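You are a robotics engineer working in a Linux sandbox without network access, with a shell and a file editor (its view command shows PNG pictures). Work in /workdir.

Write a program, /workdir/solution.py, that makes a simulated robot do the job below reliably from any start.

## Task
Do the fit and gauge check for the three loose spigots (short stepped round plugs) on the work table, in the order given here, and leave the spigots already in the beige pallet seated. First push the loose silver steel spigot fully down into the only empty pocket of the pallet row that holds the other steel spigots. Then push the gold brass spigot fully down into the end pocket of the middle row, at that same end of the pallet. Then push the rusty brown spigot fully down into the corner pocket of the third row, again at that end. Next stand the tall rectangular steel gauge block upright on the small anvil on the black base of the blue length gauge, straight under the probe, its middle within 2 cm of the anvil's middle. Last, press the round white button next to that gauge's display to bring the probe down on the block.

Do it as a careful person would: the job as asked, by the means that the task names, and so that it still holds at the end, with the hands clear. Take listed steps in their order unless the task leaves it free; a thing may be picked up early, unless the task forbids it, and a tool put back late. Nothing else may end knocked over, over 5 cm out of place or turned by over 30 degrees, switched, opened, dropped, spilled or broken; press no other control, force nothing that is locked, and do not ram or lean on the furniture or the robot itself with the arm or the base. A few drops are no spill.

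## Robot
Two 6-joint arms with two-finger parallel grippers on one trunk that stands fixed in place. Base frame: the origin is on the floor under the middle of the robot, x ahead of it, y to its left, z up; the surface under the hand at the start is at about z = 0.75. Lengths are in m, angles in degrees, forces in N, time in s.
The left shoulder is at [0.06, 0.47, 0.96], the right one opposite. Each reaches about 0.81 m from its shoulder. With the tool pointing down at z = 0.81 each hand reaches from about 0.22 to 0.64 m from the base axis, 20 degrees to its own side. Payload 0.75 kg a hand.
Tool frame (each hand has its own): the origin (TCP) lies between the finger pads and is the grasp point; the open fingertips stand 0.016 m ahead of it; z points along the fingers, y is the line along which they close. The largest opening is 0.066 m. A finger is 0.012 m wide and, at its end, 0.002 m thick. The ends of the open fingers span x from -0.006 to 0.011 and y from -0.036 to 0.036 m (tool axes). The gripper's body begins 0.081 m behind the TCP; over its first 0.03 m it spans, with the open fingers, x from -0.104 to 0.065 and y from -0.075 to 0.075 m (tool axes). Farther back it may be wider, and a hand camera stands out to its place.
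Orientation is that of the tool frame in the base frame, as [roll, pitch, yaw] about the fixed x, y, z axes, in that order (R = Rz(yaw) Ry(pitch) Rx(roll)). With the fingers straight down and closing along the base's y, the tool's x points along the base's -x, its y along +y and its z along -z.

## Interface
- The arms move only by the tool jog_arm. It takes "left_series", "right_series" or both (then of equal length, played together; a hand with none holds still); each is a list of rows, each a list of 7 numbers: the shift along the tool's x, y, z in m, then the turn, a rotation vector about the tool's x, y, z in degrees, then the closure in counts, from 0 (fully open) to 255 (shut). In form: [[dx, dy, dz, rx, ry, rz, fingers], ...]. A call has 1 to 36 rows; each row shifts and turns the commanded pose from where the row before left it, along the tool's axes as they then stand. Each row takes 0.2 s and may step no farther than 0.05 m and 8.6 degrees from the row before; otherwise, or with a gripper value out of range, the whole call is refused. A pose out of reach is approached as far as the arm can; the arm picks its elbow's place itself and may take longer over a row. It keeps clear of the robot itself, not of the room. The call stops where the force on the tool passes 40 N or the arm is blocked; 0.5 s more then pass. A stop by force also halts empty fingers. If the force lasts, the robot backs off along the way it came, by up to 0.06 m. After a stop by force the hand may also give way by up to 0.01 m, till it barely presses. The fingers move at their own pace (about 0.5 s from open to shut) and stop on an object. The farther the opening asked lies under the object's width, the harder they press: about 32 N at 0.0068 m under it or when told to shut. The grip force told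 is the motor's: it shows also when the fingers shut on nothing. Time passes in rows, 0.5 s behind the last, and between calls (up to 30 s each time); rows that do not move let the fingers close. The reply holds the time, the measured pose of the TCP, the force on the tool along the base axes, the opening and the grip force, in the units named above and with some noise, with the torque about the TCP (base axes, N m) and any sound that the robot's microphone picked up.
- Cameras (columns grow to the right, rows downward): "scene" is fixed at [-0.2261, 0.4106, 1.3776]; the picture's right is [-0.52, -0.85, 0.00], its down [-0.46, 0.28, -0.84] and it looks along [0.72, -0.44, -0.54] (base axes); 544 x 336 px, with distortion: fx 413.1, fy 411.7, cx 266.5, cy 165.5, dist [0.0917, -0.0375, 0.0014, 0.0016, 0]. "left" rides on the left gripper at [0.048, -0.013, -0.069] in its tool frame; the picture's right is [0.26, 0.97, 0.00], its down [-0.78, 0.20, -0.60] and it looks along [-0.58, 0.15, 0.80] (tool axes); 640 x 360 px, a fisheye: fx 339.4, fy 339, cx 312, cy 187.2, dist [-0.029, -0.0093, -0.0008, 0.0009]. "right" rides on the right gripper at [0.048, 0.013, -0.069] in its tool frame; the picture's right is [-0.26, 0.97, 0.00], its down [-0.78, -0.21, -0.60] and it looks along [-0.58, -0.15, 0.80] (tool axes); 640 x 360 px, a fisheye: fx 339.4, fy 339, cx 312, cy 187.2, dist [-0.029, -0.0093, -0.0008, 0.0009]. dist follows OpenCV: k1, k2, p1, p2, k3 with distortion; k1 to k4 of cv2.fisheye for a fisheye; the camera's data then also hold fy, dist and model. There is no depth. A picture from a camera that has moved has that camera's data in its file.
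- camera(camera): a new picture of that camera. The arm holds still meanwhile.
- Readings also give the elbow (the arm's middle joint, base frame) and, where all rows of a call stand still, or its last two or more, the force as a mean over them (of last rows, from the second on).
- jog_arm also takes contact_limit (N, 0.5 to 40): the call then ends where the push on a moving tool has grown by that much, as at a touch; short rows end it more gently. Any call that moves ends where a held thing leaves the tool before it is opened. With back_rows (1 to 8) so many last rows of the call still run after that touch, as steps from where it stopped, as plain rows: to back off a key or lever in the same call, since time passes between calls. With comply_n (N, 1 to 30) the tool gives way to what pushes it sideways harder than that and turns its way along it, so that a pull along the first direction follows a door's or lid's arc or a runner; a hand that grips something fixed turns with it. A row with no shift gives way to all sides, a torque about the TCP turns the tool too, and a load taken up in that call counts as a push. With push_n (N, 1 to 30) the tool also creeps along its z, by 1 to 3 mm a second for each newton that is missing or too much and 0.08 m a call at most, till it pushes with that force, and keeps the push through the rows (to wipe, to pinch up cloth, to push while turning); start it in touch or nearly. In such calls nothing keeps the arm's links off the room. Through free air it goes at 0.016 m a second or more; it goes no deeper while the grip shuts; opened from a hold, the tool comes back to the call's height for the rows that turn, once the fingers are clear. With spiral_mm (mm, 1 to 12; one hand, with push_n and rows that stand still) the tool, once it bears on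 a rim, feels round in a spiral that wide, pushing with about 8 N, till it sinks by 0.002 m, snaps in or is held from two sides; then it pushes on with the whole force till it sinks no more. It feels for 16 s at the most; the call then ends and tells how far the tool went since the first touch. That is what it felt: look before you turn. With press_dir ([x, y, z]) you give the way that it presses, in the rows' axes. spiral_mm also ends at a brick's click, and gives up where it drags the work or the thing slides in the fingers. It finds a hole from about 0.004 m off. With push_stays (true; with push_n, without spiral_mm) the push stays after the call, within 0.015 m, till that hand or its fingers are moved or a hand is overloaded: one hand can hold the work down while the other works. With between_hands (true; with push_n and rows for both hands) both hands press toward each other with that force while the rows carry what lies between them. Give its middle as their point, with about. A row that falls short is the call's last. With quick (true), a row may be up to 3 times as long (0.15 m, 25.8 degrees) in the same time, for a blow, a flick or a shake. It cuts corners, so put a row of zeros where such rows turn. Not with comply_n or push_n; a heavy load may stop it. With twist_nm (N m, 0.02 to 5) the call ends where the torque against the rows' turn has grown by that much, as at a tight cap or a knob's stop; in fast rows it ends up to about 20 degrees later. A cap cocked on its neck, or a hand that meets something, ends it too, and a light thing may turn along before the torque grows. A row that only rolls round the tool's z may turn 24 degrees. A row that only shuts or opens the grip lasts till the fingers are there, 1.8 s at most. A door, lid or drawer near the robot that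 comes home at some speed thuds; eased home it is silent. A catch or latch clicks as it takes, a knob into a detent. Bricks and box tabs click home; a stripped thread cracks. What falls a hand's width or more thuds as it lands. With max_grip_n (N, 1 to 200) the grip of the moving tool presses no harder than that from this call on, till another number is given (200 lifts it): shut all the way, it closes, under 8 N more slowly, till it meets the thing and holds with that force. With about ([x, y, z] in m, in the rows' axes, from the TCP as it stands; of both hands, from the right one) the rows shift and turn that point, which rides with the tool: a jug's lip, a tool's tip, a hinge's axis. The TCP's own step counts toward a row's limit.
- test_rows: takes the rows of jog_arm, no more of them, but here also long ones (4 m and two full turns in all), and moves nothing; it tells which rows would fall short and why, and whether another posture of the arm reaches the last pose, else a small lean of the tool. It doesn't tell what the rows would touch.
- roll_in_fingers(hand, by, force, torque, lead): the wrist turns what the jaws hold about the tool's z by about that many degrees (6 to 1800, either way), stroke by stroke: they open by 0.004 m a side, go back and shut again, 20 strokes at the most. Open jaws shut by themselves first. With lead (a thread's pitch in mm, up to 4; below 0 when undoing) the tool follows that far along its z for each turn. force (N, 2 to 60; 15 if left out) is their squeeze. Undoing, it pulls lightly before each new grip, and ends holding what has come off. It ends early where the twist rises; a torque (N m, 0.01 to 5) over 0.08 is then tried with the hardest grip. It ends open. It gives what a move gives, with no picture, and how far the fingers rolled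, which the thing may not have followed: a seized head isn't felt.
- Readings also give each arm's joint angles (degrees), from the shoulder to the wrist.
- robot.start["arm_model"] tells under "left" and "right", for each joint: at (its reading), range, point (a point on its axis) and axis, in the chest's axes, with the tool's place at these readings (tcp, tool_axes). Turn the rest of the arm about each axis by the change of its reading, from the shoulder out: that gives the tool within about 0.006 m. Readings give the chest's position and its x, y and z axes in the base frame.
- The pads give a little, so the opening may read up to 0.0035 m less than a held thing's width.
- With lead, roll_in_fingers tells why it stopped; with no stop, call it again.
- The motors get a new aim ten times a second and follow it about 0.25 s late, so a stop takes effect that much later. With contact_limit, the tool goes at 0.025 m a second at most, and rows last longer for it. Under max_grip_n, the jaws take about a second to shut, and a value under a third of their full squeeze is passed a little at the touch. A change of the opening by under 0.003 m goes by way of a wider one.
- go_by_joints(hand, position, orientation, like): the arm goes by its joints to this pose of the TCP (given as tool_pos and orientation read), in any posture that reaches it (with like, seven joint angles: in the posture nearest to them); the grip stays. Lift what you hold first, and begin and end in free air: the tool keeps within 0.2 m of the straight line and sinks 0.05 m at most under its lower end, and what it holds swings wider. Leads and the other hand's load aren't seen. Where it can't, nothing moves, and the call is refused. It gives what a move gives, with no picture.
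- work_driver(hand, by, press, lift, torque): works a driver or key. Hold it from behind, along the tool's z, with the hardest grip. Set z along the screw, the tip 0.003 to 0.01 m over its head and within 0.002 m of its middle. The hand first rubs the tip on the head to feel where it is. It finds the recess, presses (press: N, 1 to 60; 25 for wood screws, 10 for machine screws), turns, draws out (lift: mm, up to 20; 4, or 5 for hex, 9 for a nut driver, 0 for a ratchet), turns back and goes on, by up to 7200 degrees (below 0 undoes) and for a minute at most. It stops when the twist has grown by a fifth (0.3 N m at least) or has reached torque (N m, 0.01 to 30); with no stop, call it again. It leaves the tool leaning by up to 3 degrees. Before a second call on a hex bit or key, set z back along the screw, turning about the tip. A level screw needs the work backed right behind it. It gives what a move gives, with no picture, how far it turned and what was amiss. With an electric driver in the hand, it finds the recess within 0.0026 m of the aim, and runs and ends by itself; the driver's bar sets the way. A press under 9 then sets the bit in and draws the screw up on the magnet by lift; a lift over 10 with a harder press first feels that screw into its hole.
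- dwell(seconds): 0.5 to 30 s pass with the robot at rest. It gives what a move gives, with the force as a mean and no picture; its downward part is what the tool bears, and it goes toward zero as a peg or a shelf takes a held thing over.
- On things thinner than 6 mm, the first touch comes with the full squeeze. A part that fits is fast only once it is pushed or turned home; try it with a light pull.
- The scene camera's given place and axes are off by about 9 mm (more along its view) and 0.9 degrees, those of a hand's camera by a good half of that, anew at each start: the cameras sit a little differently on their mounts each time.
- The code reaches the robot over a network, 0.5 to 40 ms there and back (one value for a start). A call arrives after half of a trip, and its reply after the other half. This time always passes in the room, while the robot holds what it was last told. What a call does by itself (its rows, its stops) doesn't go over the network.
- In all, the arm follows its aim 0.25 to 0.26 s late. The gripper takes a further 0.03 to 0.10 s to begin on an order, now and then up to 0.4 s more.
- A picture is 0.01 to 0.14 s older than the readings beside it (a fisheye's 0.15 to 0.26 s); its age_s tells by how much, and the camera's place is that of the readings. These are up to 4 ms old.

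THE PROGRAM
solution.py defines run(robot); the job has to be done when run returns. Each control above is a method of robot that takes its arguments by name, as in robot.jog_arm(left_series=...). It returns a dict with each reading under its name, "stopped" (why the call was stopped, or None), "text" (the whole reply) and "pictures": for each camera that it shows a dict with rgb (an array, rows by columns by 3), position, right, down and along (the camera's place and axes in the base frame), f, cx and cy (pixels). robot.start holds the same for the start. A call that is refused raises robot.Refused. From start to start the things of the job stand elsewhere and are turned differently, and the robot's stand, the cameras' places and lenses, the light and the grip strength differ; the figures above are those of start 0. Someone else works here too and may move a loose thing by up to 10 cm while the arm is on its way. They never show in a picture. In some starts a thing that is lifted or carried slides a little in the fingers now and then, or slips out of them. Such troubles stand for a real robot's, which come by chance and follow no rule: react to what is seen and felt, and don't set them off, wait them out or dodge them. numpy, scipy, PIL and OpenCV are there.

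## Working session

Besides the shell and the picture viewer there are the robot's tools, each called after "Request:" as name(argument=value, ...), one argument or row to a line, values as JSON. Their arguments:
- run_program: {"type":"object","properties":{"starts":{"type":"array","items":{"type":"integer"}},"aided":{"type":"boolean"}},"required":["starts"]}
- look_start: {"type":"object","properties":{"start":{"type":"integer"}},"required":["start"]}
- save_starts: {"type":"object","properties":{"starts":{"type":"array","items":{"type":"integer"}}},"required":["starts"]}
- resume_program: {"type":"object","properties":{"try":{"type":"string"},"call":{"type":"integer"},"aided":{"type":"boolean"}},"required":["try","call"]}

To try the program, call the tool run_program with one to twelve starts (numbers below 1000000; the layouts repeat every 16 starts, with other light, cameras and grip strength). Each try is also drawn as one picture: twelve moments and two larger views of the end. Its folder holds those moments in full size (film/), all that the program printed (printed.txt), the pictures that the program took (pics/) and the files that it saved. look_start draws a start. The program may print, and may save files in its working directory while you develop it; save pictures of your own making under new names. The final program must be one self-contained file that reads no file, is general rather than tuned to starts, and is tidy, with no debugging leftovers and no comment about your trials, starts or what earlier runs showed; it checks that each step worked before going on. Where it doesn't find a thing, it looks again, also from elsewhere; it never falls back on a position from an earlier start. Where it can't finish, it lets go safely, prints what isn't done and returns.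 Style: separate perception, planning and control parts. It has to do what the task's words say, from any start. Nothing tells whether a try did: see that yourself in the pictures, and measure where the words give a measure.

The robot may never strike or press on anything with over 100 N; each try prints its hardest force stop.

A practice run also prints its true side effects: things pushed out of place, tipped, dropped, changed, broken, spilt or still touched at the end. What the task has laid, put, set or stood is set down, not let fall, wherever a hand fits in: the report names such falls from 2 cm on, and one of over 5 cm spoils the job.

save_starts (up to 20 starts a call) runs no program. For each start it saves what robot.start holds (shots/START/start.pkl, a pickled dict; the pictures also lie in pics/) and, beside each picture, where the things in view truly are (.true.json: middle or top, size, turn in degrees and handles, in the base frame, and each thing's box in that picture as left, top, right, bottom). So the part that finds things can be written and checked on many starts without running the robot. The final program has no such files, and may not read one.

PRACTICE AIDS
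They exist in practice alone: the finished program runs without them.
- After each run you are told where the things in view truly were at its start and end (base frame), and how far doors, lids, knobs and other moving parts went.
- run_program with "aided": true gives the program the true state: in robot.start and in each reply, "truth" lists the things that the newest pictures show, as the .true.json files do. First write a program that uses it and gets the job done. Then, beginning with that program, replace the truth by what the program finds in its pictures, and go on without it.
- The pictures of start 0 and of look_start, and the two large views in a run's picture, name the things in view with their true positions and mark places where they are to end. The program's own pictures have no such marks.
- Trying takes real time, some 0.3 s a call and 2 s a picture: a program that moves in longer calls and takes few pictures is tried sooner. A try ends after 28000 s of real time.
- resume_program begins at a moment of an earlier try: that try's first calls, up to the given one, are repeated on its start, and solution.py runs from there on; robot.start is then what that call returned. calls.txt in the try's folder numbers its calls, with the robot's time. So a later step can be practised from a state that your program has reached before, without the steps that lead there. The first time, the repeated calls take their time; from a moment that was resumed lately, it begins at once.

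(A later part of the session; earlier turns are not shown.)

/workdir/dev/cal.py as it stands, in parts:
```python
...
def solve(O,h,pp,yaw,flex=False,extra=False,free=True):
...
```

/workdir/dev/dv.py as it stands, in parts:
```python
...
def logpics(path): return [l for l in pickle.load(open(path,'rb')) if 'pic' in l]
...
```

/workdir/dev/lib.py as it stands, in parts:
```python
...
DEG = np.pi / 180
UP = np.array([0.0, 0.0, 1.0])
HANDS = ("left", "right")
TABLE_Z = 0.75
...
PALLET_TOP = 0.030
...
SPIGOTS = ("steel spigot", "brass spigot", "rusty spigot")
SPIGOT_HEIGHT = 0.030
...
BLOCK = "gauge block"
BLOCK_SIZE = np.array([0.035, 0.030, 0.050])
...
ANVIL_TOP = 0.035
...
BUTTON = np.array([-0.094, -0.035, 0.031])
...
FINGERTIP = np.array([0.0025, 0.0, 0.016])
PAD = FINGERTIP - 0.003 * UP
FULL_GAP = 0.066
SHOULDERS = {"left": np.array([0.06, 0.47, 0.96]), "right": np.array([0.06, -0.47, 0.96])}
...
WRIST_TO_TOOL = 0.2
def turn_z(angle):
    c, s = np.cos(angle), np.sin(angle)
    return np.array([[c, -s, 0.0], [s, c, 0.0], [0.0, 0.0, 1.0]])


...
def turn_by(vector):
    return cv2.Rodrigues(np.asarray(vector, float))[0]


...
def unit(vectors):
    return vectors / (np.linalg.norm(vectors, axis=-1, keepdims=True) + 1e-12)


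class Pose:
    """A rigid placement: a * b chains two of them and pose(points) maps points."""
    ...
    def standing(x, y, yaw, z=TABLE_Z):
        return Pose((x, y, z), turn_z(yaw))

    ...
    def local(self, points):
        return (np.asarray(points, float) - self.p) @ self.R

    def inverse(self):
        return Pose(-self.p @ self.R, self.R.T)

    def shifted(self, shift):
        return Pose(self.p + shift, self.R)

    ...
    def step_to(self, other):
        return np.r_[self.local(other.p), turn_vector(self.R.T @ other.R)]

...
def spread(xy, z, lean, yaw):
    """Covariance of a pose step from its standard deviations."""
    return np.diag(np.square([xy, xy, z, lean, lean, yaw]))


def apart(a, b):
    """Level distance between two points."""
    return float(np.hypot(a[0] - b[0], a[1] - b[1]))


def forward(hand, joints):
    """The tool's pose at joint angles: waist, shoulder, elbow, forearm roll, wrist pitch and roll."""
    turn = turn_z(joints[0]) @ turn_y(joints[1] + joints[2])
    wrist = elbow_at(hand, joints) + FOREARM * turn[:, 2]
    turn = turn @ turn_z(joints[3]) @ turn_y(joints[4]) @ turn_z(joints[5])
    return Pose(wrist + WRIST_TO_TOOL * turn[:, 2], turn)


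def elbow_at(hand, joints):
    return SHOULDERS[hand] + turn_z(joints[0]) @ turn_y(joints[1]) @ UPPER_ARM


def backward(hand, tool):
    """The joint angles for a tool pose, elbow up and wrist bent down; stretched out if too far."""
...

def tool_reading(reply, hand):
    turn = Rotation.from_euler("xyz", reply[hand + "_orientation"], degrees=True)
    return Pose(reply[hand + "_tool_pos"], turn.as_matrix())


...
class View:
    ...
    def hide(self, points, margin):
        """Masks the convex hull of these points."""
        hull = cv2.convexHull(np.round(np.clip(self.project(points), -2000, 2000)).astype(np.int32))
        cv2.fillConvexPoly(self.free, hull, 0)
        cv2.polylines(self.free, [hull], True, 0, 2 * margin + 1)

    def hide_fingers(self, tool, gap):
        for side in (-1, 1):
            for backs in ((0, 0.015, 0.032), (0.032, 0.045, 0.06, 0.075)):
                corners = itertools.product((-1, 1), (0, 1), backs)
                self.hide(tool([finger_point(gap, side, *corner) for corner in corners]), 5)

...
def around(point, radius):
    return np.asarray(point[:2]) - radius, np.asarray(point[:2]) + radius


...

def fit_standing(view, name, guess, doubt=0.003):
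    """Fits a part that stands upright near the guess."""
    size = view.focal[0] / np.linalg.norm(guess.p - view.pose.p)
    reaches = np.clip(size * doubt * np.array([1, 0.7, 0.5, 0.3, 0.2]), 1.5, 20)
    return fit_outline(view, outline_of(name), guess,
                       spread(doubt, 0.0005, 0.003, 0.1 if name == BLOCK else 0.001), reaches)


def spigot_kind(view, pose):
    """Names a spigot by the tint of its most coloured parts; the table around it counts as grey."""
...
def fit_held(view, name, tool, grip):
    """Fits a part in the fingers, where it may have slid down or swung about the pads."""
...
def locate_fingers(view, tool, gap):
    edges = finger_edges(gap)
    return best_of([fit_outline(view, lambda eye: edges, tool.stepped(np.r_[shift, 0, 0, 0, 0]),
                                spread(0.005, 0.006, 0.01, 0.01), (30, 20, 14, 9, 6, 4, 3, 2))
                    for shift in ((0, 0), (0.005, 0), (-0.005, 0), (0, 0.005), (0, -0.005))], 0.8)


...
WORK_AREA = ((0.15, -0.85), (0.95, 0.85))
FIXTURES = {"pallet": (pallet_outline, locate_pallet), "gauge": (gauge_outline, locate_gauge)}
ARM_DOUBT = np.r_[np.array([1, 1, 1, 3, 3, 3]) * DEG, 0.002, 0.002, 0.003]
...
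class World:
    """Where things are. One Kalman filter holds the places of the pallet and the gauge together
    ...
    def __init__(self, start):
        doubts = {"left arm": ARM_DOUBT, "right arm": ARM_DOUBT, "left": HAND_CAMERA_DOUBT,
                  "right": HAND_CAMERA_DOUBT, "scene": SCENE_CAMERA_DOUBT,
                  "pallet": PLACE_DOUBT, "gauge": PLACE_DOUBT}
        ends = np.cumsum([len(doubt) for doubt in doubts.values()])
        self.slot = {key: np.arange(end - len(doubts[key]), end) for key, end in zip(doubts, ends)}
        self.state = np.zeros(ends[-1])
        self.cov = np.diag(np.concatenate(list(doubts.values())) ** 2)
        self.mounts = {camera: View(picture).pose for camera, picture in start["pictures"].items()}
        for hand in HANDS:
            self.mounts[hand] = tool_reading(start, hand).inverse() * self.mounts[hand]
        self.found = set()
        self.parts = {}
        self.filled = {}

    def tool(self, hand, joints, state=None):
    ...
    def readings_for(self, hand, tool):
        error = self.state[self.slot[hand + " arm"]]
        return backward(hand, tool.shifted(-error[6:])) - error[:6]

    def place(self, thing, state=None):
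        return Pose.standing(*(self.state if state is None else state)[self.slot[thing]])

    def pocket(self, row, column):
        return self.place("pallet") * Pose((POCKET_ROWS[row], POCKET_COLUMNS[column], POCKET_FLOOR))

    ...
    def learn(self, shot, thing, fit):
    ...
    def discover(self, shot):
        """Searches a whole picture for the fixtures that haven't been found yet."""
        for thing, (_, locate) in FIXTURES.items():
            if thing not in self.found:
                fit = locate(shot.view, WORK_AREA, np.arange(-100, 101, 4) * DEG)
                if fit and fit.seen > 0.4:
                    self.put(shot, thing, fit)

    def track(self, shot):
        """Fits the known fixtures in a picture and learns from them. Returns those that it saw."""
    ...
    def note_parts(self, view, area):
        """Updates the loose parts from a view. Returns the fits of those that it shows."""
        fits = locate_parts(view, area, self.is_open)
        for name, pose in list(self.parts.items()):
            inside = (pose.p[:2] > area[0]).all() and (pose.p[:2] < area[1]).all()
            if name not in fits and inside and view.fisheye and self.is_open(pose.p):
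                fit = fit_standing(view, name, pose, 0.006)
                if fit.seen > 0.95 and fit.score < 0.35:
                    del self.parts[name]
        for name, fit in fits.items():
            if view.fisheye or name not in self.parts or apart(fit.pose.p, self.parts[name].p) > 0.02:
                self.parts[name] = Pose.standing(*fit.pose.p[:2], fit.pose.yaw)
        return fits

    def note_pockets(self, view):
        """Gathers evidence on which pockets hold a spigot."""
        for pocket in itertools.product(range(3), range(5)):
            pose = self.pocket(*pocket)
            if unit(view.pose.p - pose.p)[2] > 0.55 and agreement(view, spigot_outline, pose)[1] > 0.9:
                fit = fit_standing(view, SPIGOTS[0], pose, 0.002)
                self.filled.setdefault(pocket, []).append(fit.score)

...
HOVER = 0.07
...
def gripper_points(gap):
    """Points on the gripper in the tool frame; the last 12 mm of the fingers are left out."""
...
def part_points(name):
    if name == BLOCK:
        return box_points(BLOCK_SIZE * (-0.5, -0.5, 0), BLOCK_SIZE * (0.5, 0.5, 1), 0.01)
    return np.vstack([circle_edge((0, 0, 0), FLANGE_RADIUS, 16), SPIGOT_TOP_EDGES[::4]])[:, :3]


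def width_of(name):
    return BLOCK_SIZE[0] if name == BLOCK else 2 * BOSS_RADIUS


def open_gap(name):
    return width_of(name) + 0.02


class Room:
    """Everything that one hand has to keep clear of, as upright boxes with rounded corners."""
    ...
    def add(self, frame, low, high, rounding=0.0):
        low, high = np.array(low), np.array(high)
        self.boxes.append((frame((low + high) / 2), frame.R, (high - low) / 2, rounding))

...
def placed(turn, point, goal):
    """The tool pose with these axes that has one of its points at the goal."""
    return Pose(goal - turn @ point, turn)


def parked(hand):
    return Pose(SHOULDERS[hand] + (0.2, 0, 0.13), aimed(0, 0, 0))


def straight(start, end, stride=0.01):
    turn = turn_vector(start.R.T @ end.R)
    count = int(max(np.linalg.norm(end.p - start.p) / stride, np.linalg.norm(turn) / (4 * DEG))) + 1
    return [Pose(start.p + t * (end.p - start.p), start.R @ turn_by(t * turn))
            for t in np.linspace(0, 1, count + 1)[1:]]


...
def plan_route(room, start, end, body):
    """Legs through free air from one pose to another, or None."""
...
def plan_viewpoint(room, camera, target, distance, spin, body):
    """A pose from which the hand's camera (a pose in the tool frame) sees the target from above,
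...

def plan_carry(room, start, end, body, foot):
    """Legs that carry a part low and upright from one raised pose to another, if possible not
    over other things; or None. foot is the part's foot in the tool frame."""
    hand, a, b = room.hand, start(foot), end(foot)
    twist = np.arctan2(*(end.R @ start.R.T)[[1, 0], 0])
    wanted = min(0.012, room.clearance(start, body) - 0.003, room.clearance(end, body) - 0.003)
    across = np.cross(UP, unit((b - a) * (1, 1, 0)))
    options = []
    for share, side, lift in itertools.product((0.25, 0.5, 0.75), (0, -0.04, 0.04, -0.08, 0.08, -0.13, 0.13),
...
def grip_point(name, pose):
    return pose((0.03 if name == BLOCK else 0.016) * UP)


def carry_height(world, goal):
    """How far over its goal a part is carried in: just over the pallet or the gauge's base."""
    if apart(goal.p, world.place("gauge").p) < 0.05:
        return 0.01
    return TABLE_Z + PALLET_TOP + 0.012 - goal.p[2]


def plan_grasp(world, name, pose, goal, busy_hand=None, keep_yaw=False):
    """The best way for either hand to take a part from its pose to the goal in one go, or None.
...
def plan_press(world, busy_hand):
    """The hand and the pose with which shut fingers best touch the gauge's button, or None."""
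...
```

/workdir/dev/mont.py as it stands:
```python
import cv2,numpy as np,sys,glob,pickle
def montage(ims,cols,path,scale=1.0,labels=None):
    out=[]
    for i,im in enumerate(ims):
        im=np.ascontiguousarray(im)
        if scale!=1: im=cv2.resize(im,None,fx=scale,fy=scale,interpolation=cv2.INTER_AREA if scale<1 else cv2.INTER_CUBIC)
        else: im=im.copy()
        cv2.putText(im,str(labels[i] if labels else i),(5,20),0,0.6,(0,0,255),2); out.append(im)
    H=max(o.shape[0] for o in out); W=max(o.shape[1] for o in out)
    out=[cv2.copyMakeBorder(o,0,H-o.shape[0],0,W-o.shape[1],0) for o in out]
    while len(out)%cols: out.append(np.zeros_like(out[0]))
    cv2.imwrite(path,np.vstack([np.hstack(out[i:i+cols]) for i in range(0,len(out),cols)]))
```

```bash
cd /workdir; cat dev/dv.py dev/explib.py dev/t4.py dev/t3.py; cat shots/0/pics/000_scene.true.json | head -80; ls runs/006_start10 runs/006_start10/pics | head -30; cat runs/007_start7/calls.txt | head
```

```text
from lib import *
import pickle, json, time, glob
from mont import montage
def bgr(v,g=.7): return np.clip((v.rgb[:,:,::-1]/255.)**g*255,0,255).astype(np.uint8)
def show(v,items,S=2,mask=True,im=None):
    im=bgr(v)
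    if mask: im[...,2]=np.where(v.free<.5,np.minimum(im[...,2].astype(int)+40,255),im[...,2])
    im=cv2.resize(im,None,fx=S,fy=S,interpolation=cv2.INTER_CUBIC)
    for o,pose,*rest in items:
        col=rest[0] if rest else (0,255,0)
        uv=v.project(pose(o(pose.local(v.pose.p))[:,:3]))
        for u in uv:
            if abs(u).max()<3000: cv2.circle(im,tuple(np.round(((u+.5)*S-.5)*8).astype(int).tolist()),6,col,-1,cv2.LINE_AA,3)
        if len(rest)>1: cv2.putText(im,rest[1],tuple(int(k) for k in np.clip(uv.min(0)*S,0,3000)),0,.45,(0,255,255),1)
    return im
def rpose(r,h): return Pose(r[h+'_tool_pos'],Rotation.from_euler('xyz',r[h+'_orientation'],degrees=True).as_matrix())
def logpics(path): return [l for l in pickle.load(open(path,'rb')) if 'pic' in l]
def start(s): return pickle.load(open(f'../shots/{s}/start.pkl','rb'))
def truth(s):
    T={}
    for f in sorted(glob.glob(f'../shots/{s}/pics/*.true.json')):
        for t in json.load(open(f))['things']:
            if t['name']=='steel spigot' and t['centre'][2]>.775: continue
            T.setdefault(t['name'],t)
    a=np.array(T['fifth front pallet pocket']['top']); b=np.array(T['fifth back pallet pocket']['top']); yaw=np.arctan2(*(b-a)[[1,0]])
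    c=a-turn_z(yaw)@[-.1,-.144,0]; out={'pallet':Pose.standing(c[0],c[1],yaw)}
    g=T['gauge anvil']; out['gauge']=Pose.standing(*g['top'][:2],(g['yaw']+90)*DEG)
    for n in SPIGOTS+(BLOCK,): out[n]=Pose.standing(*T[n]['centre'][:2],T[n]['yaw']*DEG)
    return out
def cviews():
    for o in pickle.load(open('views.pkl','rb')):
        T=truth(o['s']); v=View(o['pic']); v.pose=T['pallet']*o['pose']; v.hide_fingers(T['pallet']*o['tool'],o['gap']); yield o,v,T
def crop(v,pose,outline,w=.035,N=300,raw=None):
    uv=v.project(pose(.017*UP)); w=w*v.focal[0]/np.linalg.norm(pose.p-v.pose.p); S=N/2/w
    M=np.array([[S,0,N/2-S*uv[0]],[0,S,N/2-S*uv[1]]]); im=cv2.warpAffine(bgr(v,.8),M,(N,N),flags=cv2.INTER_CUBIC)
    for u in v.project(pose(outline(pose.local(v.pose.p))[:,:3])): cv2.circle(im,tuple(np.round(M@[*u,1]).astype(int).tolist()),1,(0,255,0),-1)
    return im
import pickle
class Ex:
    def __init__(s,robot):
        s.robot=robot; s.r=robot.start; s.log=[]
        s.cmd={h:(pose(s.r,h)[0],toolR(0,0)) for h in SH}; s.grip={h:0 for h in SH}
        s.rec('start',None)
    def rec(s,tag,h,**k):
        r={a:b for a,b in s.r.items() if a not in('text',)}
        s.log.append(dict(tag=tag,hand=h,cmd=dict(s.cmd),r=r,**k))
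    def rows(s,h,p,R,step=0.035,turn=7,hold=1):
        p0,R0=s.cmd[h]; rv=Rot.from_matrix(R0.T@R).as_rotvec()
        n=max(1,int(np.ceil(max(np.linalg.norm(p-p0)/step,np.linalg.norm(rv)/D/turn))))
        out=[]
        for i in range(n):
            Ri=R0@Rot.from_rotvec(rv*i/n).as_matrix()
            out.append([*map(float,Ri.T@(p-p0)/n),*map(float,rv/n/D),s.grip[h]])
        return out+[[0,0,0,0,0,0,s.grip[h]]]*hold
    def move(s,h,p,R,tag='move',step=0.035,hold=2,**kw):
        p=np.array(p,float); rows=s.rows(h,p,R,step,hold=hold)
        for i in range(0,len(rows),36):
            s.r=s.robot.jog_arm(**{h+'_series':rows[i:i+36]},**kw)
        s.cmd[h]=(p,R); s.rec(tag,h)
        if s.r['stopped']: print(tag,'STOPPED',s.r['stopped'])
        return s.r
    def setgrip(s,h,g,**kw):
        s.grip[h]=g; s.r=s.robot.jog_arm(**{h+'_series':[[0,0,0,0,0,0,g]]*3},**kw); s.rec('grip',h); return s.r
    def pic(s,c,tag='pic'):
        r=s.robot.camera(camera=c); s.rec(tag,c,pic=r['pictures'][c],truth=r.get('truth')); return r['pictures'][c]
    def save(s): pickle.dump(s.log,open('log.pkl','wb'))
def jmove(x,h,a,tag='j',hold=2,**kw):
    p0,R0=x.cmd[h]; a0=ik(h,p0,R0); n=1
    while True:
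        Q=[fk(h,a0+(a-a0)*i/n) for i in range(n+1)]
        rows=[[*map(float,Q[i][1].T@(Q[i+1][0]-Q[i][0])),*map(float,Rot.from_matrix(Q[i][1].T@Q[i+1][1]).as_rotvec()/D),x.grip[h]] for i in range(n)]
        if all(np.linalg.norm(r[:3])<.035 and np.linalg.norm(r[3:6])<8 for r in rows): break
        n+=1
    rows+=[[0,0,0,0,0,0,x.grip[h]]]*hold
    for i in range(0,len(rows),36):
        x.r=x.robot.jog_arm(**{h+'_series':rows[i:i+36]},**kw)
        for k in x.r:
            if 'reach' in k: print(tag,k,x.r[k])
    x.cmd[h]=Q[-1]; x.rec(tag,h)
    if x.r['stopped']: print(tag,'STOPPED',x.r['stopped'])
    return x.r
def radial(h,p): return np.arctan2(p[1]-SH[h][1],p[0]-SH[h][0])/D
from dv import *
def mkworld(s):
    st=start(s); T=truth(s); w=World(st)
    for k in('pallet','gauge'): w.state[w.slot[k]]=*T[k].p[:2],T[k].yaw; w.found.add(k)
    for n in SPIGOTS+(BLOCK,): w.parts[n]=T[n]
    for c in range(1,5): w.filled[(0,c)]=[1]
    return w,T
def desc(hand,tool,w,name):
    z=tool.R[:,2]; j=backward(hand,tool)/DEG; return 'tilt %2.0f j %s cl %.0f'%(np.arccos(-z[2])/DEG,np.round(j).astype(int).tolist(),Room(w,hand,name).clearance(tool,gripper_points(open_gap(name)))*1e3)
if __name__=='__main__':
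  for s in range(16):
    w,T=mkworld(s); busy=None; print('---',s)
    for i,n in enumerate(SPIGOTS+(BLOCK,)):
        goal=w.pocket(i,0) if i<3 else w.place('gauge')*Pose((-.006,0,ANVIL_TOP))
        t=time.time(); g=plan_grasp(w,n,w.parts[n],goal,busy)
        if g is None: print(n[:5],'NONE %.1fs'%(time.time()-t))
        else: busy=g.hand; print(n[:5],g.hand[0],'%.1f'%g.cost,desc(g.hand,g.pick,w,n),'|',desc(g.hand,g.place,w,n),'%.1fs'%(time.time()-t))
        del w.parts[n]
        if i<3: w.filled[(i,0)]=[1]
        else: w.parts[n]=goal
    p=plan_press(w,busy); print('press',p and (p[0],desc(*p,w,SPIGOTS[0])))
from dv import *
np.set_printoptions(precision=2,suppress=True,linewidth=200)
for path,h,s in [('../runs/006_start10/log.pkl','right',10),('../runs/006_start11/log.pkl','left',11),('../runs/004_start0/log.pkl','left',0)]:
    st=start(s); T=truth(s); w=World(st); sh=w.shot('scene',st['pictures']['scene']); w.discover(sh); print(w.found)
    P=[l for l in logpics(path) if l['hand']==h]; shots=[]
    for i,l in enumerate(P):
        t=time.time(); sh=w.shot(h,l['pic']); gap=l['r'][h+'_finger_gap']; before=sh.view.pose; tb=w.tool(h,sh.joints); pb=w.place('pallet')
        sh.view.hide_fingers(tb,gap); seen=w.track(sh)
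        if i==3:
            pic=dict(l['pic']); pic['rgb']=np.mean([k['pic']['rgb'] for k in P[:4]],0); m=w.shot(h,pic); f=locate_fingers(m.view,w.tool(h,m.joints),gap); w.learn(m,'fingers',f); print('fingers',f.score,w.state[w.slot[h]]*1e3)
        if 'pallet' in seen and i>0: w.note_pockets(sh.view)
        ta=w.tool(h,sh.joints); d=(pb.inverse()*tb).step_to(w.place('pallet').inverse()*ta)
        fits=w.note_parts(sh.view,around(sh.view.pose.p,.3))
        rel=lambda p:np.round((w.place('pallet').local(p)-T['pallet'].local(T[n].p))*1e3,1)
        print(i,seen,'innov',d[:3]*1e3,d[3:]/DEG,'%.1fs'%(time.time()-t),[(n[:5],round(f.score,2),*np.round((w.place('pallet').local(f.pose.p)-T['pallet'].local(T[n].p))*1e3).tolist()) for n,f in fits.items()])
    print('offsets',w.state[w.slot[h+' arm']][:6]/DEG,w.state[w.slot[h+' arm']][6:]*1e3,'gauge err',(w.place('pallet').inverse()*w.place('gauge')).step_to(T['pallet'].inverse()*T['gauge'])*1e3)
    print({k:(round(float(np.median(v)),2),len(v)) for k,v in sorted(w.filled.items())})
{"time_s": 0.0, "things": [{"name": "steel spigot", "centre": [0.478, 0.162, 0.765], "size": [0.04, 0.04, 0.03], "yaw": 145.0, "tilt": 0, "foot_top_z": [0.75, 0.78], "box": [191, 203, 208, 223]}, {"name": "fifth front pallet pocket", "top": [0.327, 0.284, 0.767], "size": [0.046, 0.046], "yaw": -91.0}, {"name": "brass spigot", "centre": [0.343, 0.148, 0.765], "size": [0.04, 0.04, 0.03], "yaw": -75.0, "tilt": 0, "foot_top_z": [0.75, 0.78], "box": [222, 236, 241, 258]}, {"name": "fifth middle pallet pocket", "top": [0.395, 0.283, 0.767], "size": [0.046, 0.046], "yaw": -91.0}, {"name": "rusty spigot", "centre": [0.406, 0.104, 0.765], "size": [0.04, 0.04, 0.03], "yaw": -72.0, "tilt": 0, "foot_top_z": [0.75, 0.78], "box": [227, 212, 245, 233]}, {"name":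 "fifth back pallet pocket", "top": [0.489, 0.281, 0.767], "size": [0.046, 0.046], "yaw": -91.0}, {"name": "gauge block", "centre": [0.329, 0.036, 0.775], "size": [0.035, 0.03, 0.05], "yaw": -71.0, "tilt": 0, "foot_top_z": [0.75, 0.8], "box": [270, 212, 291, 243]}, {"name": "gauge anvil", "top": [0.7, 0.165, 0.785], "size": [0.032, 0.032], "yaw": -90.0}, {"name": "white measure button", "centre": [0.606, 0.13, 0.776], "handles": [[0.606, 0.13, 0.781]], "moves": "slides", "axis": [0.0, 0.0, -1.0], "now": -0.0, "shut_open": [0.0, 0.004], "box": [185, 174, 194, 181]}, {"name": "steel spigot", "centre": [0.326, 0.356, 0.783], "size": [0.04, 0.04, 0.03], "yaw": -89.0, "tilt": 0, "foot_top_z": [0.768, 0.798], "box": [121, 274, 146, 301]}, {"name": "steel spigot", "centre": [0.331, 0.428, 0.783], "size": [0.04, 0.04, 0.03], "yaw": -91.0, "tilt": 0, "foot_top_z": [0.768, 0.798], "box": [77, 290, 103, 319]}, {"name": "parts pallet", "centre": [0.43, 0.426, 0.765], "size": [0.39, 0.29, 0.03], "yaw": -91.0, "tilt": 0, "foot_top_z": [0.75, 0.78], "box": [-23, 196, 207, 342]}, {"name": "steel spigot", "centre": [0.333, 0.499, 0.783], "size": [0.04, 0.04, 0.03], "yaw": -91.0, "tilt": 0, "foot_top_z": [0.768, 0.798]}, {"name": "red stop button", "centre": [0.615, -0.05, 0.814], "handles": [[0.615, -0.05, 0.819]], "moves": "slides", "axis": [0.0, 0.0, -1.0], "now": -0.0, "shut_open": [0.0, 0.004], "box": [245, 142, 253, 148]}, {"name": "green wheel button", "centre": [0.615, 0.005, 0.814], "handles": [[0.615, 0.005, 0.819]], "moves": "slides", "axis": [0.0, 0.0, -1.0], "now": -0.0, "shut_open": [0.0, 0.004], "box": [227, 147, 235, 153]}, {"name": "gauge probe", "centre": [0.7, 0.165, 0.975], "moves": "slides", "axis": [0.0, 0.0, -1.0], "now": 0.0, "shut_open": [0.0, 0.11], "box": [155,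 112, 159, 125]}]}runs/006_start10:
calls.txt
film
film.png
log.pkl
pics
printed.txt
solution.py

runs/006_start10/pics:
000_left.json
000_left.png
000_right.json
000_right.png
000_scene.json
000_scene.png
005_right.json
005_right.png
007_right.json
007_right.png
010_right.json
010_right.png
012_right.json
012_right.png
014_right.json
014_right.png
017_right.json
017_right.png
018_scene.json
018_scene.png
1 1.8 s jog_arm
2 3.7 s jog_arm
3 6.6 s jog_arm
4 7.8 s jog_arm
5 7.8 s camera
6 7.8 s camera
7 10.0 s jog_arm
8 10.0 s camera
9 10.0 s camera
10 12.2 s jog_arm
```

View /workdir/start0/pics/000_scene.png

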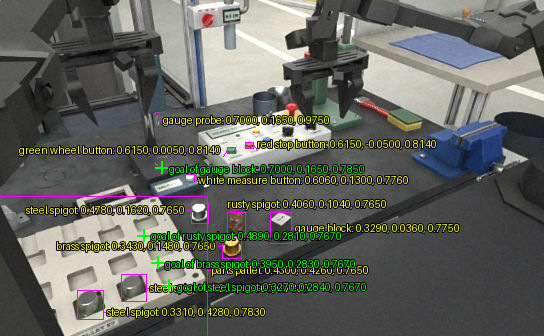

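```bash
cd /workdir/dev; df -h /workdir | tail -1; python -c "
from dv import *
L=logpics('../runs/006_start10/log.pkl'); p=L[0]['pic']; im=cv2.imread('../runs/006_start10/pics/005_right.png')[:,:,::-1]
print((im==p['rgb']).all(), {k:v for k,v in p.items() if k!='rgb'}); print(open('../runs/006_start10/pics/005_right.json').read()); print(L[0]['r'].keys())
"; cat ../runs/006_start10/calls.txt | tail -3; python t4.py | tail -40
```

```text
/dev/vda        252G  1.7G   80G   3% /
True {'position': array([ 0.289 , -0.1997,  1.044 ]), 'right': array([-0.5454,  0.8371,  0.0431]), 'down': array([0.6006, 0.3545, 0.7167]), 'along': array([ 0.5846,  0.4167, -0.6961]), 'f': 339.4, 'cx': 312.0, 'cy': 187.2, 'fy': 339.0, 'dist': array([-0.029 , -0.0093, -0.0008,  0.0009]), 'model': 'fisheye', 'age_s': 0.218}
{"position": [0.289, -0.1997, 1.044], "right": [-0.5454, 0.8371, 0.0431], "down": [0.6006, 0.3545, 0.7167], "along": [0.5846, 0.4167, -0.6961], "f": 339.4, "cx": 312.0, "cy": 187.2, "fy": 339.0, "dist": [-0.029, -0.0093, -0.0008, 0.0009], "model": "fisheye", "age_s": 0.218}
dict_keys(['stopped', 'clock', 'left_tool_pos', 'left_orientation', 'left_ft_force', 'left_mean force', 'left_torque', 'left_finger_gap', 'left_gripper_force', 'left_joint angles', 'left_elbow', 'right_tool_pos', 'right_orientation', 'right_ft_force', 'right_mean force', 'right_torque', 'right_finger_gap', 'right_gripper_force', 'right_joint angles', 'right_elbow', "right joints allow a turn about the tool's z of", 'chest position', 'chest axes', 'truth', 'pictures'])
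66 75.9 s camera
67 78.2 s jog_arm
68 78.3 s camera
brass l 0.4 tilt  0 j [-33, 24, 116, 0, 40, -12] cl 25 | tilt  0 j [-7, 19, 121, 0, 40, 12] cl 12 0.6s
rusty l 0.4 tilt  0 j [-51, 33, 98, 0, 48, -20] cl 25 | tilt  0 j [-5, 31, 97, 0, 51, 20] cl 12 0.5s
gauge l 4.6 tilt 50 j [-42, 38, 107, 126, 21, 38] cl 10 | tilt 50 j [-24, 48, 75, 65, 22, 99] cl 17 0.2s
press ('left', 'tilt 20 j [-22, 47, 70, -8, 44, 22] cl 15')
--- 10
steel r 0.4 tilt  0 j [34, 25, 114, 0, 41, -12] cl 21 | tilt  0 j [58, 29, 102, 0, 49, 12] cl 12 0.6s
brass r 0.4 tilt  0 j [42, 15, 133, 0, 32, 0] cl 25 | tilt  0 j [51, 35, 91, 0, 54, 0] cl 12 0.6s
rusty r 0.5 tilt  0 j [22, 9, 144, 0, 27, -12] cl 25 | tilt  0 j [43, 46, 69, 0, 65, 12] cl 12 0.5s
gauge r 3.8 tilt 50 j [48, 33, 118, -89, 43, -39] cl 9 | tilt 50 j [28, 42, 87, -76, 30, -77] cl 15 0.2s
press ('right', 'tilt 10 j [14, 39, 83, 10, 51, 126] cl 10')
--- 11
steel l 0.4 tilt  0 j [-39, 47, 71, 0, 62, 0] cl 25 | tilt  0 j [-28, 14, 128, 0, 37, 12] cl 12 0.4s
brass l 0.4 tilt  0 j [-51, 26, 112, 0, 42, -12] cl 25 | tilt  0 j [-23, 22, 114, 0, 43, 12] cl 12 0.5s
rusty l 0.4 tilt  0 j [-59, 42, 81, 0, 57, -12] cl 25 | tilt  0 j [-19, 35, 91, 0, 54, 20] cl 12 0.4s
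gauge l 3.7 tilt 50 j [-62, 39, 104, 64, 59, 44] cl 10 | tilt 50 j [-32, 56, 60, 50, 26, 116] cl 16 0.2s
press ('left', 'tilt 30 j [-29, 51, 65, -15, 36, 28] cl 14')
--- 12
steel r 0.4 tilt  0 j [22, 24, 115, 0, 40, 12] cl 22 | tilt  0 j [54, 22, 115, 0, 43, 20] cl 12 0.5s
brass r 0.4 tilt  0 j [41, 18, 129, 0, 34, -20] cl 19 | tilt  0 j [47, 28, 104, 0, 48, -12] cl 12 0.3s
rusty r 0.4 tilt  0 j [27, 11, 141, 0, 28, 0] cl 25 | tilt  0 j [38, 38, 85, 0, 57, 12] cl 12 0.4s
gauge NONE 1.1s
press ('right', 'tilt 10 j [14, 39, 83, 10, 51, 126] cl 10')
--- 13
steel r 0.5 tilt  0 j [43, 40, 85, 0, 55, 0] cl 25 | tilt  0 j [60, 53, 56, 0, 71, 12] cl 12 0.8s
brass r 0.7 tilt 10 j [54, 34, 98, 0, 38, 0] cl 22 | tilt 10 j [55, 53, 56, 0, 61, 0] cl 11 0.7s
rusty r 2.0 tilt 25 j [41, 22, 127, -53, 26, 103] cl 21 | tilt 25 j [48, 56, 54, 0, 45, 0] cl 9 0.3s
gauge r 3.9 tilt 50 j [33, 53, 73, -29, 96, -30] cl 10 | tilt 50 j [21, 48, 76, -67, 32, -89] cl 13 0.2s
press ('right', 'tilt 20 j [17, 43, 79, -21, 48, -116] cl 16')
--- 14
steel r 0.5 tilt  0 j [31, 27, 111, 0, 42, 0] cl 25 | tilt  0 j [49, 53, 57, 0, 71, 12] cl 12 0.4s
brass r 0.5 tilt  0 j [52, 32, 101, 0, 47, 0] cl 25 | tilt  0 j [42, 52, 57, 0, 71, -12] cl 12 0.4s
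rusty r 0.7 tilt  0 j [46, 22, 120, 0, 38, -12] cl 25 | tilt  0 j [33, 55, 51, 0, 74, -30] cl 12 0.4s
gauge r 3.4 tilt 46 j [53, 35, 110, -30, 75, -23] cl 20 | tilt 46 j [5, 15, 141, -107, 34, -33] cl 10 0.2s
press ('right', 'tilt 20 j [6, 10, 141, -41, 30, -69] cl 16')
--- 15
steel r 1.3 tilt 18 j [46, 43, 81, 7, 39, -18] cl 22 | tilt 18 j [64, 56, 51, 0, 55, 0] cl 10 0.7s
brass l 1.2 tilt 10 j [-52, 50, 67, -6, 55, 35] cl 19 | tilt 10 j [-46, 36, 89, -5, 46, 25] cl 11 0.7s
rusty l 4.2 tilt 44 j [-58, 63, 51, -25, 25, 34] cl 17 | tilt 44 j [-26, 50, 75, -54, 56, 106] cl 5 0.4s
gauge r 4.1 tilt 46 j [53, 38, 103, -72, 44, -57] cl 20 | tilt 46 j [30, 54, 60, -40, 29, -125] cl 10 0.1s
press ('right', 'tilt 30 j [28, 43, 80, -19, 29, 33] cl 15')
```

```bash
cd /workdir; cat > src/e_control.py <<'EOF'
# ======================================================================================
# Control
# ======================================================================================

STIFFNESS = np.array([150.0, 150.0, 150.0, 40.0, 40.0, 40.0])
LINK_WEIGHTS = np.array([5.1, 7.4, 7.4])
SHUT = 255


class Setback(Exception):
    """A step didn't go as planned."""


class Arm:
    """Moves one arm. Its joints are soft and stick, so each command leads its target by the
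    joints' sag and by their friction in the direction of travel. The rest is learned as a trim."""

    def __init__(self, robot, world, hand):
        self.robot, self.world, self.hand = robot, world, hand
        self.closure, self.weight = 0, 0.0
        self.heading, self.trim = np.zeros(6), np.zeros((2, 6))
        self.note(robot.start)
        self.command, self.command_known = forward(hand, self.joints), False

    @property
    def tool(self):
        return self.world.tool(self.hand, self.joints)

    def note(self, reply):
        self.reply = reply
        self.joints = backward(self.hand, tool_reading(reply, self.hand))
        self.gap = reply[self.hand + "_finger_gap"]

    def lead(self, joints, push=0.0):
        """How far the command has to lie beyond these joint angles; push is a downward force."""
        tool, elbow = forward(self.hand, joints), elbow_at(self.hand, joints)
        masses = np.array([elbow, (elbow + tool(-WRIST_TO_TOOL * UP)) / 2, tool(-0.115 * UP)])
        torque = LINK_WEIGHTS @ (masses - SHOULDERS[self.hand]) @ turn_z(joints[0])[:, 0]
        sag = np.array([0, -0.31 - 0.14 * torque, -0.4, 0, 0, 0]) * DEG
        friction = np.array([0.2, 0.62 + 0.08 * torque, 0.4, 0.28, 0.3, 0.3]) * DEG
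        load = (self.weight - push) * point_slopes(self.hand, joints, PAD)[2] / STIFFNESS
        trim = (self.trim[0] * (1 - self.heading) + self.trim[1] * (1 + self.heading)) / 2
        return sag + self.heading * friction + load + trim

    def take_command(self):
        """Sets the commanded pose anew, where the arm stands, so that it is known exactly."""
        self.heading = np.zeros(6)
        self.command = forward(self.hand, self.joints + self.lead(self.joints))
        angles = Rotation.from_matrix(self.command.R).as_euler("xyz", degrees=True)
        self.note(self.robot.go_by_joints(hand=self.hand, position=self.command.p.tolist(),
                                          orientation=angles.tolist(),
                                          like=list(self.reply[self.hand + "_joint angles"])))
        self.command_known = True

    def play(self, commands, rest=2, **options):
        """Sends a series of commanded poses, and lets the arm come to rest."""
        rows = []
        for command in commands:
            for pose in straight(self.command, command, 0.04, 8 * DEG):
                step = self.command.step_to(pose)
                rows.append([*step[:3].tolist(), *(step[3:] / DEG).tolist(), self.closure])
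                self.command = pose
        rows += [[0, 0, 0, 0, 0, 0, self.closure]] * rest
        for first in range(0, len(rows), 36):
            self.note(self.robot.jog_arm(**{self.hand + "_series": rows[first:first + 36]}, **options))
            trouble = self.reply["stopped"] or next((key for key in self.reply if "out of reach" in key), None)
            if trouble:
                self.command, self.command_known = forward(self.hand, self.joints), False
                raise Setback(f"the {self.hand} arm stopped: {trouble}")

    def drive(self, targets, push=0.0, free=True):
        """Moves through a series of joint readings. Only moves through free air adjust the trim."""
        commands, last = [], self.joints
        for target in targets:
            heading = np.sign(target - last) * (np.abs(target - last) > 0.02 * DEG)
            if (heading != self.heading)[:3].any():
                self.heading = heading
                commands.append(last + self.lead(last))
            self.heading, last = heading, target
            commands.append(target + self.lead(target, push))
        self.play([forward(self.hand, command) for command in commands])
        if free:
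            shortfall = np.clip(last - self.joints, -DEG, DEG)
            self.trim += np.array([self.heading < 0, self.heading > 0]) * shortfall
            self.trim = np.clip(self.trim, -1.5 * DEG, 1.5 * DEG)

    def follow(self, legs):
        """Takes the tool through its true poses."""
        if not self.command_known:
            self.take_command()
        self.drive([self.world.readings_for(self.hand, tool) for leg in legs for tool in leg])

    def slide(self, point, goal, wrist=None, **options):
        """Takes a point of the tool straight to a goal. The wrist's joints, which move in jerks,
        stay as they are unless new readings are given for them."""
        start, joints, targets = self.tool(point), self.joints.copy(), []
        wrist = joints[3:].copy() if wrist is None else wrist
        count = int(max(np.linalg.norm(goal - start) / 0.008, np.abs(wrist - joints[3:]).max() / (3 * DEG))) + 1
        for t in np.linspace(0, 1, count + 1)[1:]:
            joints[3:] = self.joints[3:] + t * (wrist - self.joints[3:])
            joints = self.world.readings_with_point_at(self.hand, joints, point, start + t * (goal - start))
            targets.append(joints)
        self.drive(targets, **options)

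    def settle(self, point, goal, tolerance=0.001):
        for _ in range(3):
            if np.linalg.norm(self.tool(point) - goal) > tolerance:
                self.slide(point, goal)

    def set_wrist(self, tool, point, goal):
        """Gives the wrist the angles that it has in a tool pose, with a point of the tool at a goal."""
        wrist = self.world.readings_for(self.hand, tool)[3:]
        for _ in range(2):
            if np.abs(wrist - self.joints[3:]).max() > 0.7 * DEG:
                self.slide(point, goal, wrist)

    def relax(self):
        """Stops pressing on whatever the tool touches."""
        self.drive([self.joints], free=False)

    def open(self, gap):
        self.closure = int(np.clip(round(SHUT * (1 - gap / FULL_GAP)), 0, SHUT))
        self.weight = 0.0
        self.play([], rest=3)


Held = namedtuple("Held", "name grip")


class Job:
    """The steps of the fit and gauge check. One arm works at a time while the other is parked."""

    def __init__(self, robot):
        self.robot, self.world = robot, World(robot.start)
        self.arms = {hand: Arm(robot, self.world, hand) for hand in HANDS}
        self.arm, self.held, self.calibrated = None, None, set()

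    # ---- Moving about

    def body(self):
        """The points of the hand and of what it holds, in the tool frame."""
        points = gripper_points(self.arm.gap)
        return np.vstack([points, self.held.grip(part_points(self.held.name))]) if self.held else points

    def room(self, without=None):
        return Room(self.world, self.arm.hand, without)

    def travel(self, tool, without=None):
        legs = plan_route(self.room(without), self.arm.tool, tool, self.body())
        if legs is None:
            raise Setback(f"there is no free way for the {self.arm.hand} arm")
        self.arm.follow(legs)

    def park(self):
        if self.arm and np.linalg.norm(self.arm.tool.p - parked(self.arm.hand).p) > 0.03:
            self.travel(parked(self.arm.hand))

    def use(self, hand):
        """Makes this the working arm, and calibrates it if it hasn't worked yet."""
        if self.arm is not self.arms[hand]:
            self.park()
            self.arm = self.arms[hand]
        if hand not in self.calibrated:
            self.calibrate()
        return self.arm

    # ---- Looking

    def picture(self, camera):
        return self.robot.camera(camera=camera)["pictures"][camera]

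    def look(self, picture=None):
        """Takes a picture with the working hand and brings the world and the grip up to date."""
        arm = self.arm
        shot = self.world.shot(arm.hand, picture or self.picture(arm.hand))
        arm.joints = shot.joints
        shot.view.hide_fingers(arm.tool, arm.gap)
        if self.held:
            name, grip = self.held
            fit = fit_held(shot.view, name, arm.tool, grip)
            print("held fit", fit.score, fit.seen)
            if fit.score > 0.35:
                self.held = Held(name, arm.tool.inverse() * fit.pose)
            shot.view.hide((arm.tool * self.held.grip)(part_points(name)), 5)
        self.world.discover(shot)
        self.seen = self.world.track(shot)
        return shot.view

    def go_view(self, target, distance=0.22, spin=0.0):
        """Brings the working hand's camera to where it sees a point. Tells whether it could."""
        tool = plan_viewpoint(self.room(), self.world.mounts[self.arm.hand], target, distance, spin, self.body())
        if tool:
            self.travel(tool)
        return tool is not None

    def calibrate(self):
        """Looks at the pallet with the hand turned several ways. That shows the errors of the
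        arm and of its camera, and then where the fingers lie before that camera."""
        arm, pictures = self.arm, []
        arm.open(FULL_GAP)
        for target, distance, spin in calibration_views(self.world, arm.hand):
            if self.go_view(target, distance, spin):
                pictures.append(self.picture(arm.hand))
                view = self.look(pictures[-1])
                if "pallet" in self.seen and len(pictures) > 1:
                    self.world.note_pockets(view)
        if pictures:
            blend = dict(pictures[-1], rgb=np.mean([picture["rgb"] for picture in pictures], 0))
            shot = self.world.shot(arm.hand, blend)
            fit = locate_fingers(shot.view, arm.tool, arm.gap)
            print("fingers", fit and fit.score)
            if fit:
                self.world.learn(shot, "fingers", fit)
        self.calibrated.add(arm.hand)

    def survey(self):
        """Finds the pallet, the gauge and the loose parts."""
        world = self.world
        shot = world.shot("scene", self.robot.start["pictures"]["scene"])
        world.discover(shot)
        for self.arm in self.arms.values():
            self.park()
        shot = world.shot("scene", self.picture("scene"))
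        world.track(shot)
        world.discover(shot)
        if len(world.found) < 2:
            raise Setback("the pallet or the gauge wasn't found")
        self.use(nearer_hand(world.place("pallet").p))
        shot = world.shot("scene", self.picture("scene"))
        world.track(shot)
        world.note_parts(shot.view, PARTS_AREA)
        print("scene parts", {n: p.p for n, p in world.parts.items()})
        for name in SPIGOTS + (BLOCK,):
            self.find(name)

    def view_from_either_hand(self, target, distance=0.22):
        for hand in sorted(HANDS, key=lambda hand: hand != self.arm.hand):
            camera = self.world.mounts[hand]
            if plan_viewpoint(Room(self.world, hand), camera, target, distance, 0, gripper_points(FULL_GAP)):
                self.use(hand)
                if self.go_view(target, distance):
                    return self.look()
        return None

    def find(self, name):
        """Looks for a loose part, first where it was last seen and then all over the table."""
        world = self.world
        if name in world.parts and name in world.confirmed:
            return
        for target in search_points(world, name):
            view = self.view_from_either_hand(target)
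            if view and name in world.note_parts(view, around(target, 0.2)):
                return
        raise Setback(f"the {name} wasn't found")

    # ---- Picking and placing

    def inspect(self, name):
        """A close look at a part that is about to be taken; returns its pose."""
        view, pose = self.look(), self.world.parts[name]
        fit = fit_standing(view, name, pose, 0.004, 0.003)
        print("inspect", fit.score, fit.seen, pose.step_to(fit.pose))
        if fit.score < 0.45 or fit.seen < 0.4 or (name != BLOCK and spigot_kind(view, fit.pose) != name):
            self.world.forget(name)
            self.world.note_parts(view, around(pose.p, 0.15))
            raise Setback(f"the {name} isn't where it was")
        self.world.parts[name] = Pose.standing(*fit.pose.p[:2], fit.pose.yaw)
        return fit.pose

    def pick(self, name, grasp):
        arm = self.use(grasp.hand)
        planned = self.world.parts[name]
        arm.open(open_gap(name))
        self.travel(grasp.pick.shifted(HOVER * UP))
        over = (part_height(name) + 0.008) - grip_point(name, Pose())[2]
        for height in (over, 0.0, 0.0):
            pose = self.inspect(name)
            if apart(pose.p, planned.p) > 0.012:
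                raise Setback(f"the {name} has moved")
            tool = Pose(pose.p, turn_z(pose.yaw if name == BLOCK else planned.yaw)) * planned.inverse() * grasp.pick
            goal = tool(PAD) + height * UP
            if height:
                arm.set_wrist(tool, PAD, goal)
            arm.settle(PAD, goal, 0.0015)
        arm.open(0)
        print("gap", arm.gap, arm.reply[arm.hand + "_gripper_force"])
        if abs(arm.gap - width_of(name)) > 0.006:
            arm.open(open_gap(name))
            raise Setback(f"the fingers missed the {name}")
        grip = arm.tool.inverse() * pose
        self.held = Held(name, grip.shifted((0, -grip_point(name, grip)[1], 0)))
        self.world.forget(name)
        arm.weight = weight_of(name)
        arm.slide(PAD, arm.tool(PAD) + 0.03 * UP)
        self.look()

    def place(self, goal, grasp):
        """Carries the held part to its goal, lines it up there, and pushes it down."""
        arm, name = self.arm, self.held.name
        lift = carry_height(self.world, goal())
        end = upright(grasp.place, self.held.grip, goal().p + lift * UP)
        legs = plan_carry(self.room(), arm.tool, end, self.body(), self.held.grip.p)
        if legs is None:
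            raise Setback(f"there is no free way for the {name}")
        arm.follow(legs)
        for _ in range(6):
            self.look()
            foot, target = self.held.grip.p, goal().p
            final = upright(grasp.place, self.held.grip, target)
            over = target + (lift - 0.006) * UP
            error = arm.tool(foot) - over
            print("line up", self.seen, error, (arm.tool * self.held.grip).lean / DEG)
            if _ > 0 and np.hypot(*error[:2]) < 0.001:
                break
            if _ < 2:
                arm.set_wrist(final, foot, over)
            arm.settle(foot, over, 0.0007)
        arm.slide(foot, target, free=False)
        print("down", arm.tool(foot) - target, arm.reply[arm.hand + "_ft_force"])
        arm.slide(foot, target - 0.001 * UP, push=8.0, free=False)
        print("pushed", arm.tool(foot) - target, arm.reply[arm.hand + "_ft_force"])
        self.look()
        print("pushed seen", (arm.tool * self.held.grip).p - goal().p, (arm.tool * self.held.grip).lean / DEG)
        arm.weight = 0.0
        arm.relax()
        arm.open(open_gap(name))
        self.held = None
        arm.slide(PAD, arm.tool(PAD - 0.05 * UP))

    def is_placed(self, name, goal):
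        view = self.look()
        fit = fit_standing(view, name, goal, 0.004, 0.003)
        print("placed", fit.score, fit.seen, goal.local(fit.pose.p))
        return fit.score > 0.4

    def bring(self, name, goal):
        for _ in range(4):
            try:
                self.find(name)
                grasp = plan_grasp(self.world, name, self.world.parts[name], goal(), self.arm.hand)
                if grasp is None:
                    raise Setback(f"no hand can bring the {name} to its place")
                self.pick(name, grasp)
                self.place(goal, grasp)
                self.is_placed(name, goal())
                return
            except Setback as setback:
                print(setback)
                if self.held:
                    raise
                self.arm.slide(PAD, self.arm.tool(PAD) + 0.04 * UP)
        raise Setback(f"the {name} isn't in its place")

    def press(self):
        hand, tool = plan_press(self.world, self.arm.hand)
        arm = self.use(hand)
        arm.open(0)
        self.travel(tool.shifted(0.05 * UP))
        for height in (0.012, 0.008):
            self.look()
            button = self.world.place("gauge")(BUTTON)
            arm.set_wrist(tool, FINGERTIP, button + height * UP)
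            arm.settle(FINGERTIP, button + height * UP)
        self.look()
        arm.slide(FINGERTIP, button - 0.004 * UP, push=6.0, free=False)
        print("press", arm.tool(FINGERTIP) - button, arm.reply[arm.hand + "_ft_force"], arm.reply["text"])
        self.look()
        arm.slide(FINGERTIP, button + 0.05 * UP)
        self.look()

    def run(self):
        world = self.world
        self.survey()
        print({k: (round(float(np.median(v)), 2), len(v)) for k, v in sorted(world.filled.items())})
        for row, name in enumerate(SPIGOTS):
            self.bring(name, lambda: world.pocket(row, 0))
            world.filled[row, 0] = [1.0]
        anvil = lambda: world.place("gauge") * Pose((-0.004, 0, ANVIL_TOP))
        self.bring(BLOCK, anvil)
        world.parts[BLOCK] = anvil()
        self.press()
        self.park()
        self.picture("scene")


def run(robot):
    Job(robot).run()
EOF
python - <<'EOF'
import re
def sub(path, a, b):
    s=open(path).read(); assert s.count(a)==1,(path,a,s.count(a)); open(path,'w').write(s.replace(a,b))
sub('src/a_head.py','''def tool_reading(''','''def point_slopes(hand, joints, point):
    """How a point of the tool moves with each joint: three rows, six columns."""
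    here = forward(hand, joints)(point)
    return np.array([forward(hand, joints + d)(point) - here for d in 1e-6 * np.eye(6)]).T / 1e-6


def tool_reading(''')
sub('src/b_perception.py','def fit_standing(view, name, guess, doubt=0.003):','def fit_standing(view, name, guess, doubt=0.003, height_doubt=0.0005):')
sub('src/b_perception.py','spread(doubt, 0.0005, 0.003, 0.1','spread(doubt, height_doubt, 0.003, 0.1')
sub('src/c_estimation.py','''    def place(self, thing, state=None):''','''    def readings_with_point_at(self, hand, joints, point, goal):
        """Changes the first three of these readings so that a point of the tool lies at a goal."""
        joints = joints.copy()
        for _ in range(3):
            slopes = point_slopes(hand, joints + self.state[self.slot[hand + " arm"]][:6], point)[:, :3]
            joints[:3] += np.linalg.solve(slopes, goal - self.tool(hand, joints)(point))
        return joints

    def place(self, thing, state=None):''')
sub('src/c_estimation.py','''        self.parts = {}
''','''        self.parts = {}
        self.confirmed = set()
''')
sub('src/c_estimation.py','''                    del self.parts[name]
''','''                    self.forget(name)
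''')
sub('src/c_estimation.py','''        return fits

''','''            if view.fisheye:
                self.confirmed.add(name)
        return fits

    def forget(self, name):
        self.parts.pop(name, None)
        self.confirmed.discard(name)

''')
sub('src/c_estimation.py','''FIXTURES =''','''PARTS_AREA = ((0.2, -0.7), (0.65, 0.7))
FIXTURES =''')
sub('src/d_planning.py','''def straight(start, end, stride=0.01):''','''def straight(start, end, stride=0.01, turn_stride=4 * DEG):''')
sub('src/d_planning.py','''np.linalg.norm(turn) / (4 * DEG))) + 1''','''np.linalg.norm(turn) / turn_stride)) + 1''')
sub('src/d_planning.py','''def open_gap(name):''','''def part_height(name):
    return BLOCK_SIZE[2] if name == BLOCK else SPIGOT_HEIGHT


def weight_of(name):
    return 4.0 if name == BLOCK else 1.9


def open_gap(name):''')
sub('src/d_planning.py','''def parked(hand):''','''def upright(tool, grip, goal):
    """The pose turned least from `tool` in which a part held at `grip` stands upright at the goal."""
    axis = (tool * grip).R[:, 2]
    return placed(turn_by(unit(np.cross(axis, UP)) * (tool * grip).lean) @ tool.R, grip.p, goal)


def nearer_hand(point):
    return min(HANDS, key=lambda hand: apart(point, SHOULDERS[hand]))


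def parked(hand):''')
sub('src/d_planning.py','''def plan_carry(''','''def calibration_views(world, hand):
    """Targets, distances and spins of the views that show an arm's errors."""
    pallet, handy = world.place("pallet"), SHOULDERS[hand] * (1, 0.6, 0) + (0.33, 0, 0)
    middle = np.clip(pallet.local(handy)[1], -0.1, 0.1)
    views = [(pallet((u, v, PALLET_TOP)), distance, spin * DEG) for u, v, distance, spin in
             ((-0.03, middle / 2, 0.3, 0), (-0.04, 0.07, 0.24, -60), (0.0, middle, 0.25, 60), (-0.04, -0.07, 0.22, 10))]
    return views + [(world.place("gauge")(BUTTON), 0.22, 0.0)]


def search_points(world, name):
    """Where to look for a loose part: where it seems to be, then outward from the other things."""
    known = [pose.p for pose in world.parts.values()] or [world.place("pallet").p]
    grid = [np.array([x, y, TABLE_Z]) for x in (0.32, 0.47) for y in np.arange(-0.72, 0.73, 0.16)]
    grid.sort(key=lambda point: apart(point, np.mean(known, 0)))
    return [world.parts[name].p] * (name in world.parts) + grid if name in world.parts else grid


def plan_carry(''')
EOF
cat > dev/debug.py <<'EOF'


# ---- development hooks
import pickle as _pickle, time as _time, traceback as _tb
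np.set_printoptions(precision=4, suppress=True, linewidth=220)
_run = run
_J = []
_init = Job.__init__
def _init2(self, robot):
    _J[:] = [self]; _init(self, robot)
Job.__init__ = _init2


class _Rec:
    def __init__(s, robot):
        s.robot, s.start, s.Refused, s.log, s.n, s.truth = robot, robot.start, robot.Refused, [], 0, None
    def __getattr__(s, k):
        f = getattr(s.robot, k)
        def call(**kw):
            r = f(**kw); s.n += 1
            q = dict(r)
            if q.get('pictures'): q['pictures'] = {c: {a: b for a, b in p.items() if a != 'rgb'} for c, p in q['pictures'].items()}
            s.log.append((k, kw, q))
            if k == 'camera': s.truth = r.get('truth'); print('  [%d %s]' % (s.n, kw['camera']))
            for key in r:
                if 'sound' in key or 'hear' in key: print('  [%d] sound' % s.n, key, r[key])
            return r
        return call


_drive = Arm.drive
def _drive2(self, targets, *a, **k):
    j0 = self.joints
    _drive(self, targets, *a, **k)
    print('    [%d] drive %s n=%d head %s err %s mm %s F %s' % (self.robot.n, self.hand[0], len(targets), self.heading.astype(int), np.round((targets[-1] - self.joints) / DEG, 2),
          np.round((forward(self.hand, targets[-1]).p - forward(self.hand, self.joints).p) * 1e3, 1), self.reply[self.hand + '_ft_force']))
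Arm.drive = _drive2


def run(robot):
    rec = _Rec(robot); t = _time.time()
    try:
        _run(rec)
    except Exception:
        print(_tb.format_exc())
    finally:
        print('calls', rec.n, 'cpu %.0f' % _time.process_time(), 'wall %.0f' % (_time.time() - t))
        if not getattr(robot, 'replay', 0):
            _pickle.dump((dict(robot.start), rec.log), open('log.pkl', 'wb'))
EOF
cat > build.sh <<'EOF'
#!/bin/bash
# ./build.sh -> development build with hooks;  ./build.sh final -> clean build
cd /workdir && cat src/[a-z]_*.py > dev/lib.py
if [ "$1" = final ]; then cp dev/lib.py solution.py; else cat dev/lib.py dev/debug.py > solution.py; fi
python -m pyflakes dev/lib.py 2>/dev/null; python -c "import ast;ast.parse(open('solution.py').read())"
EOF
./build.sh; wc solution.py
```

```text
 1487  8171 69197 solution.py
```

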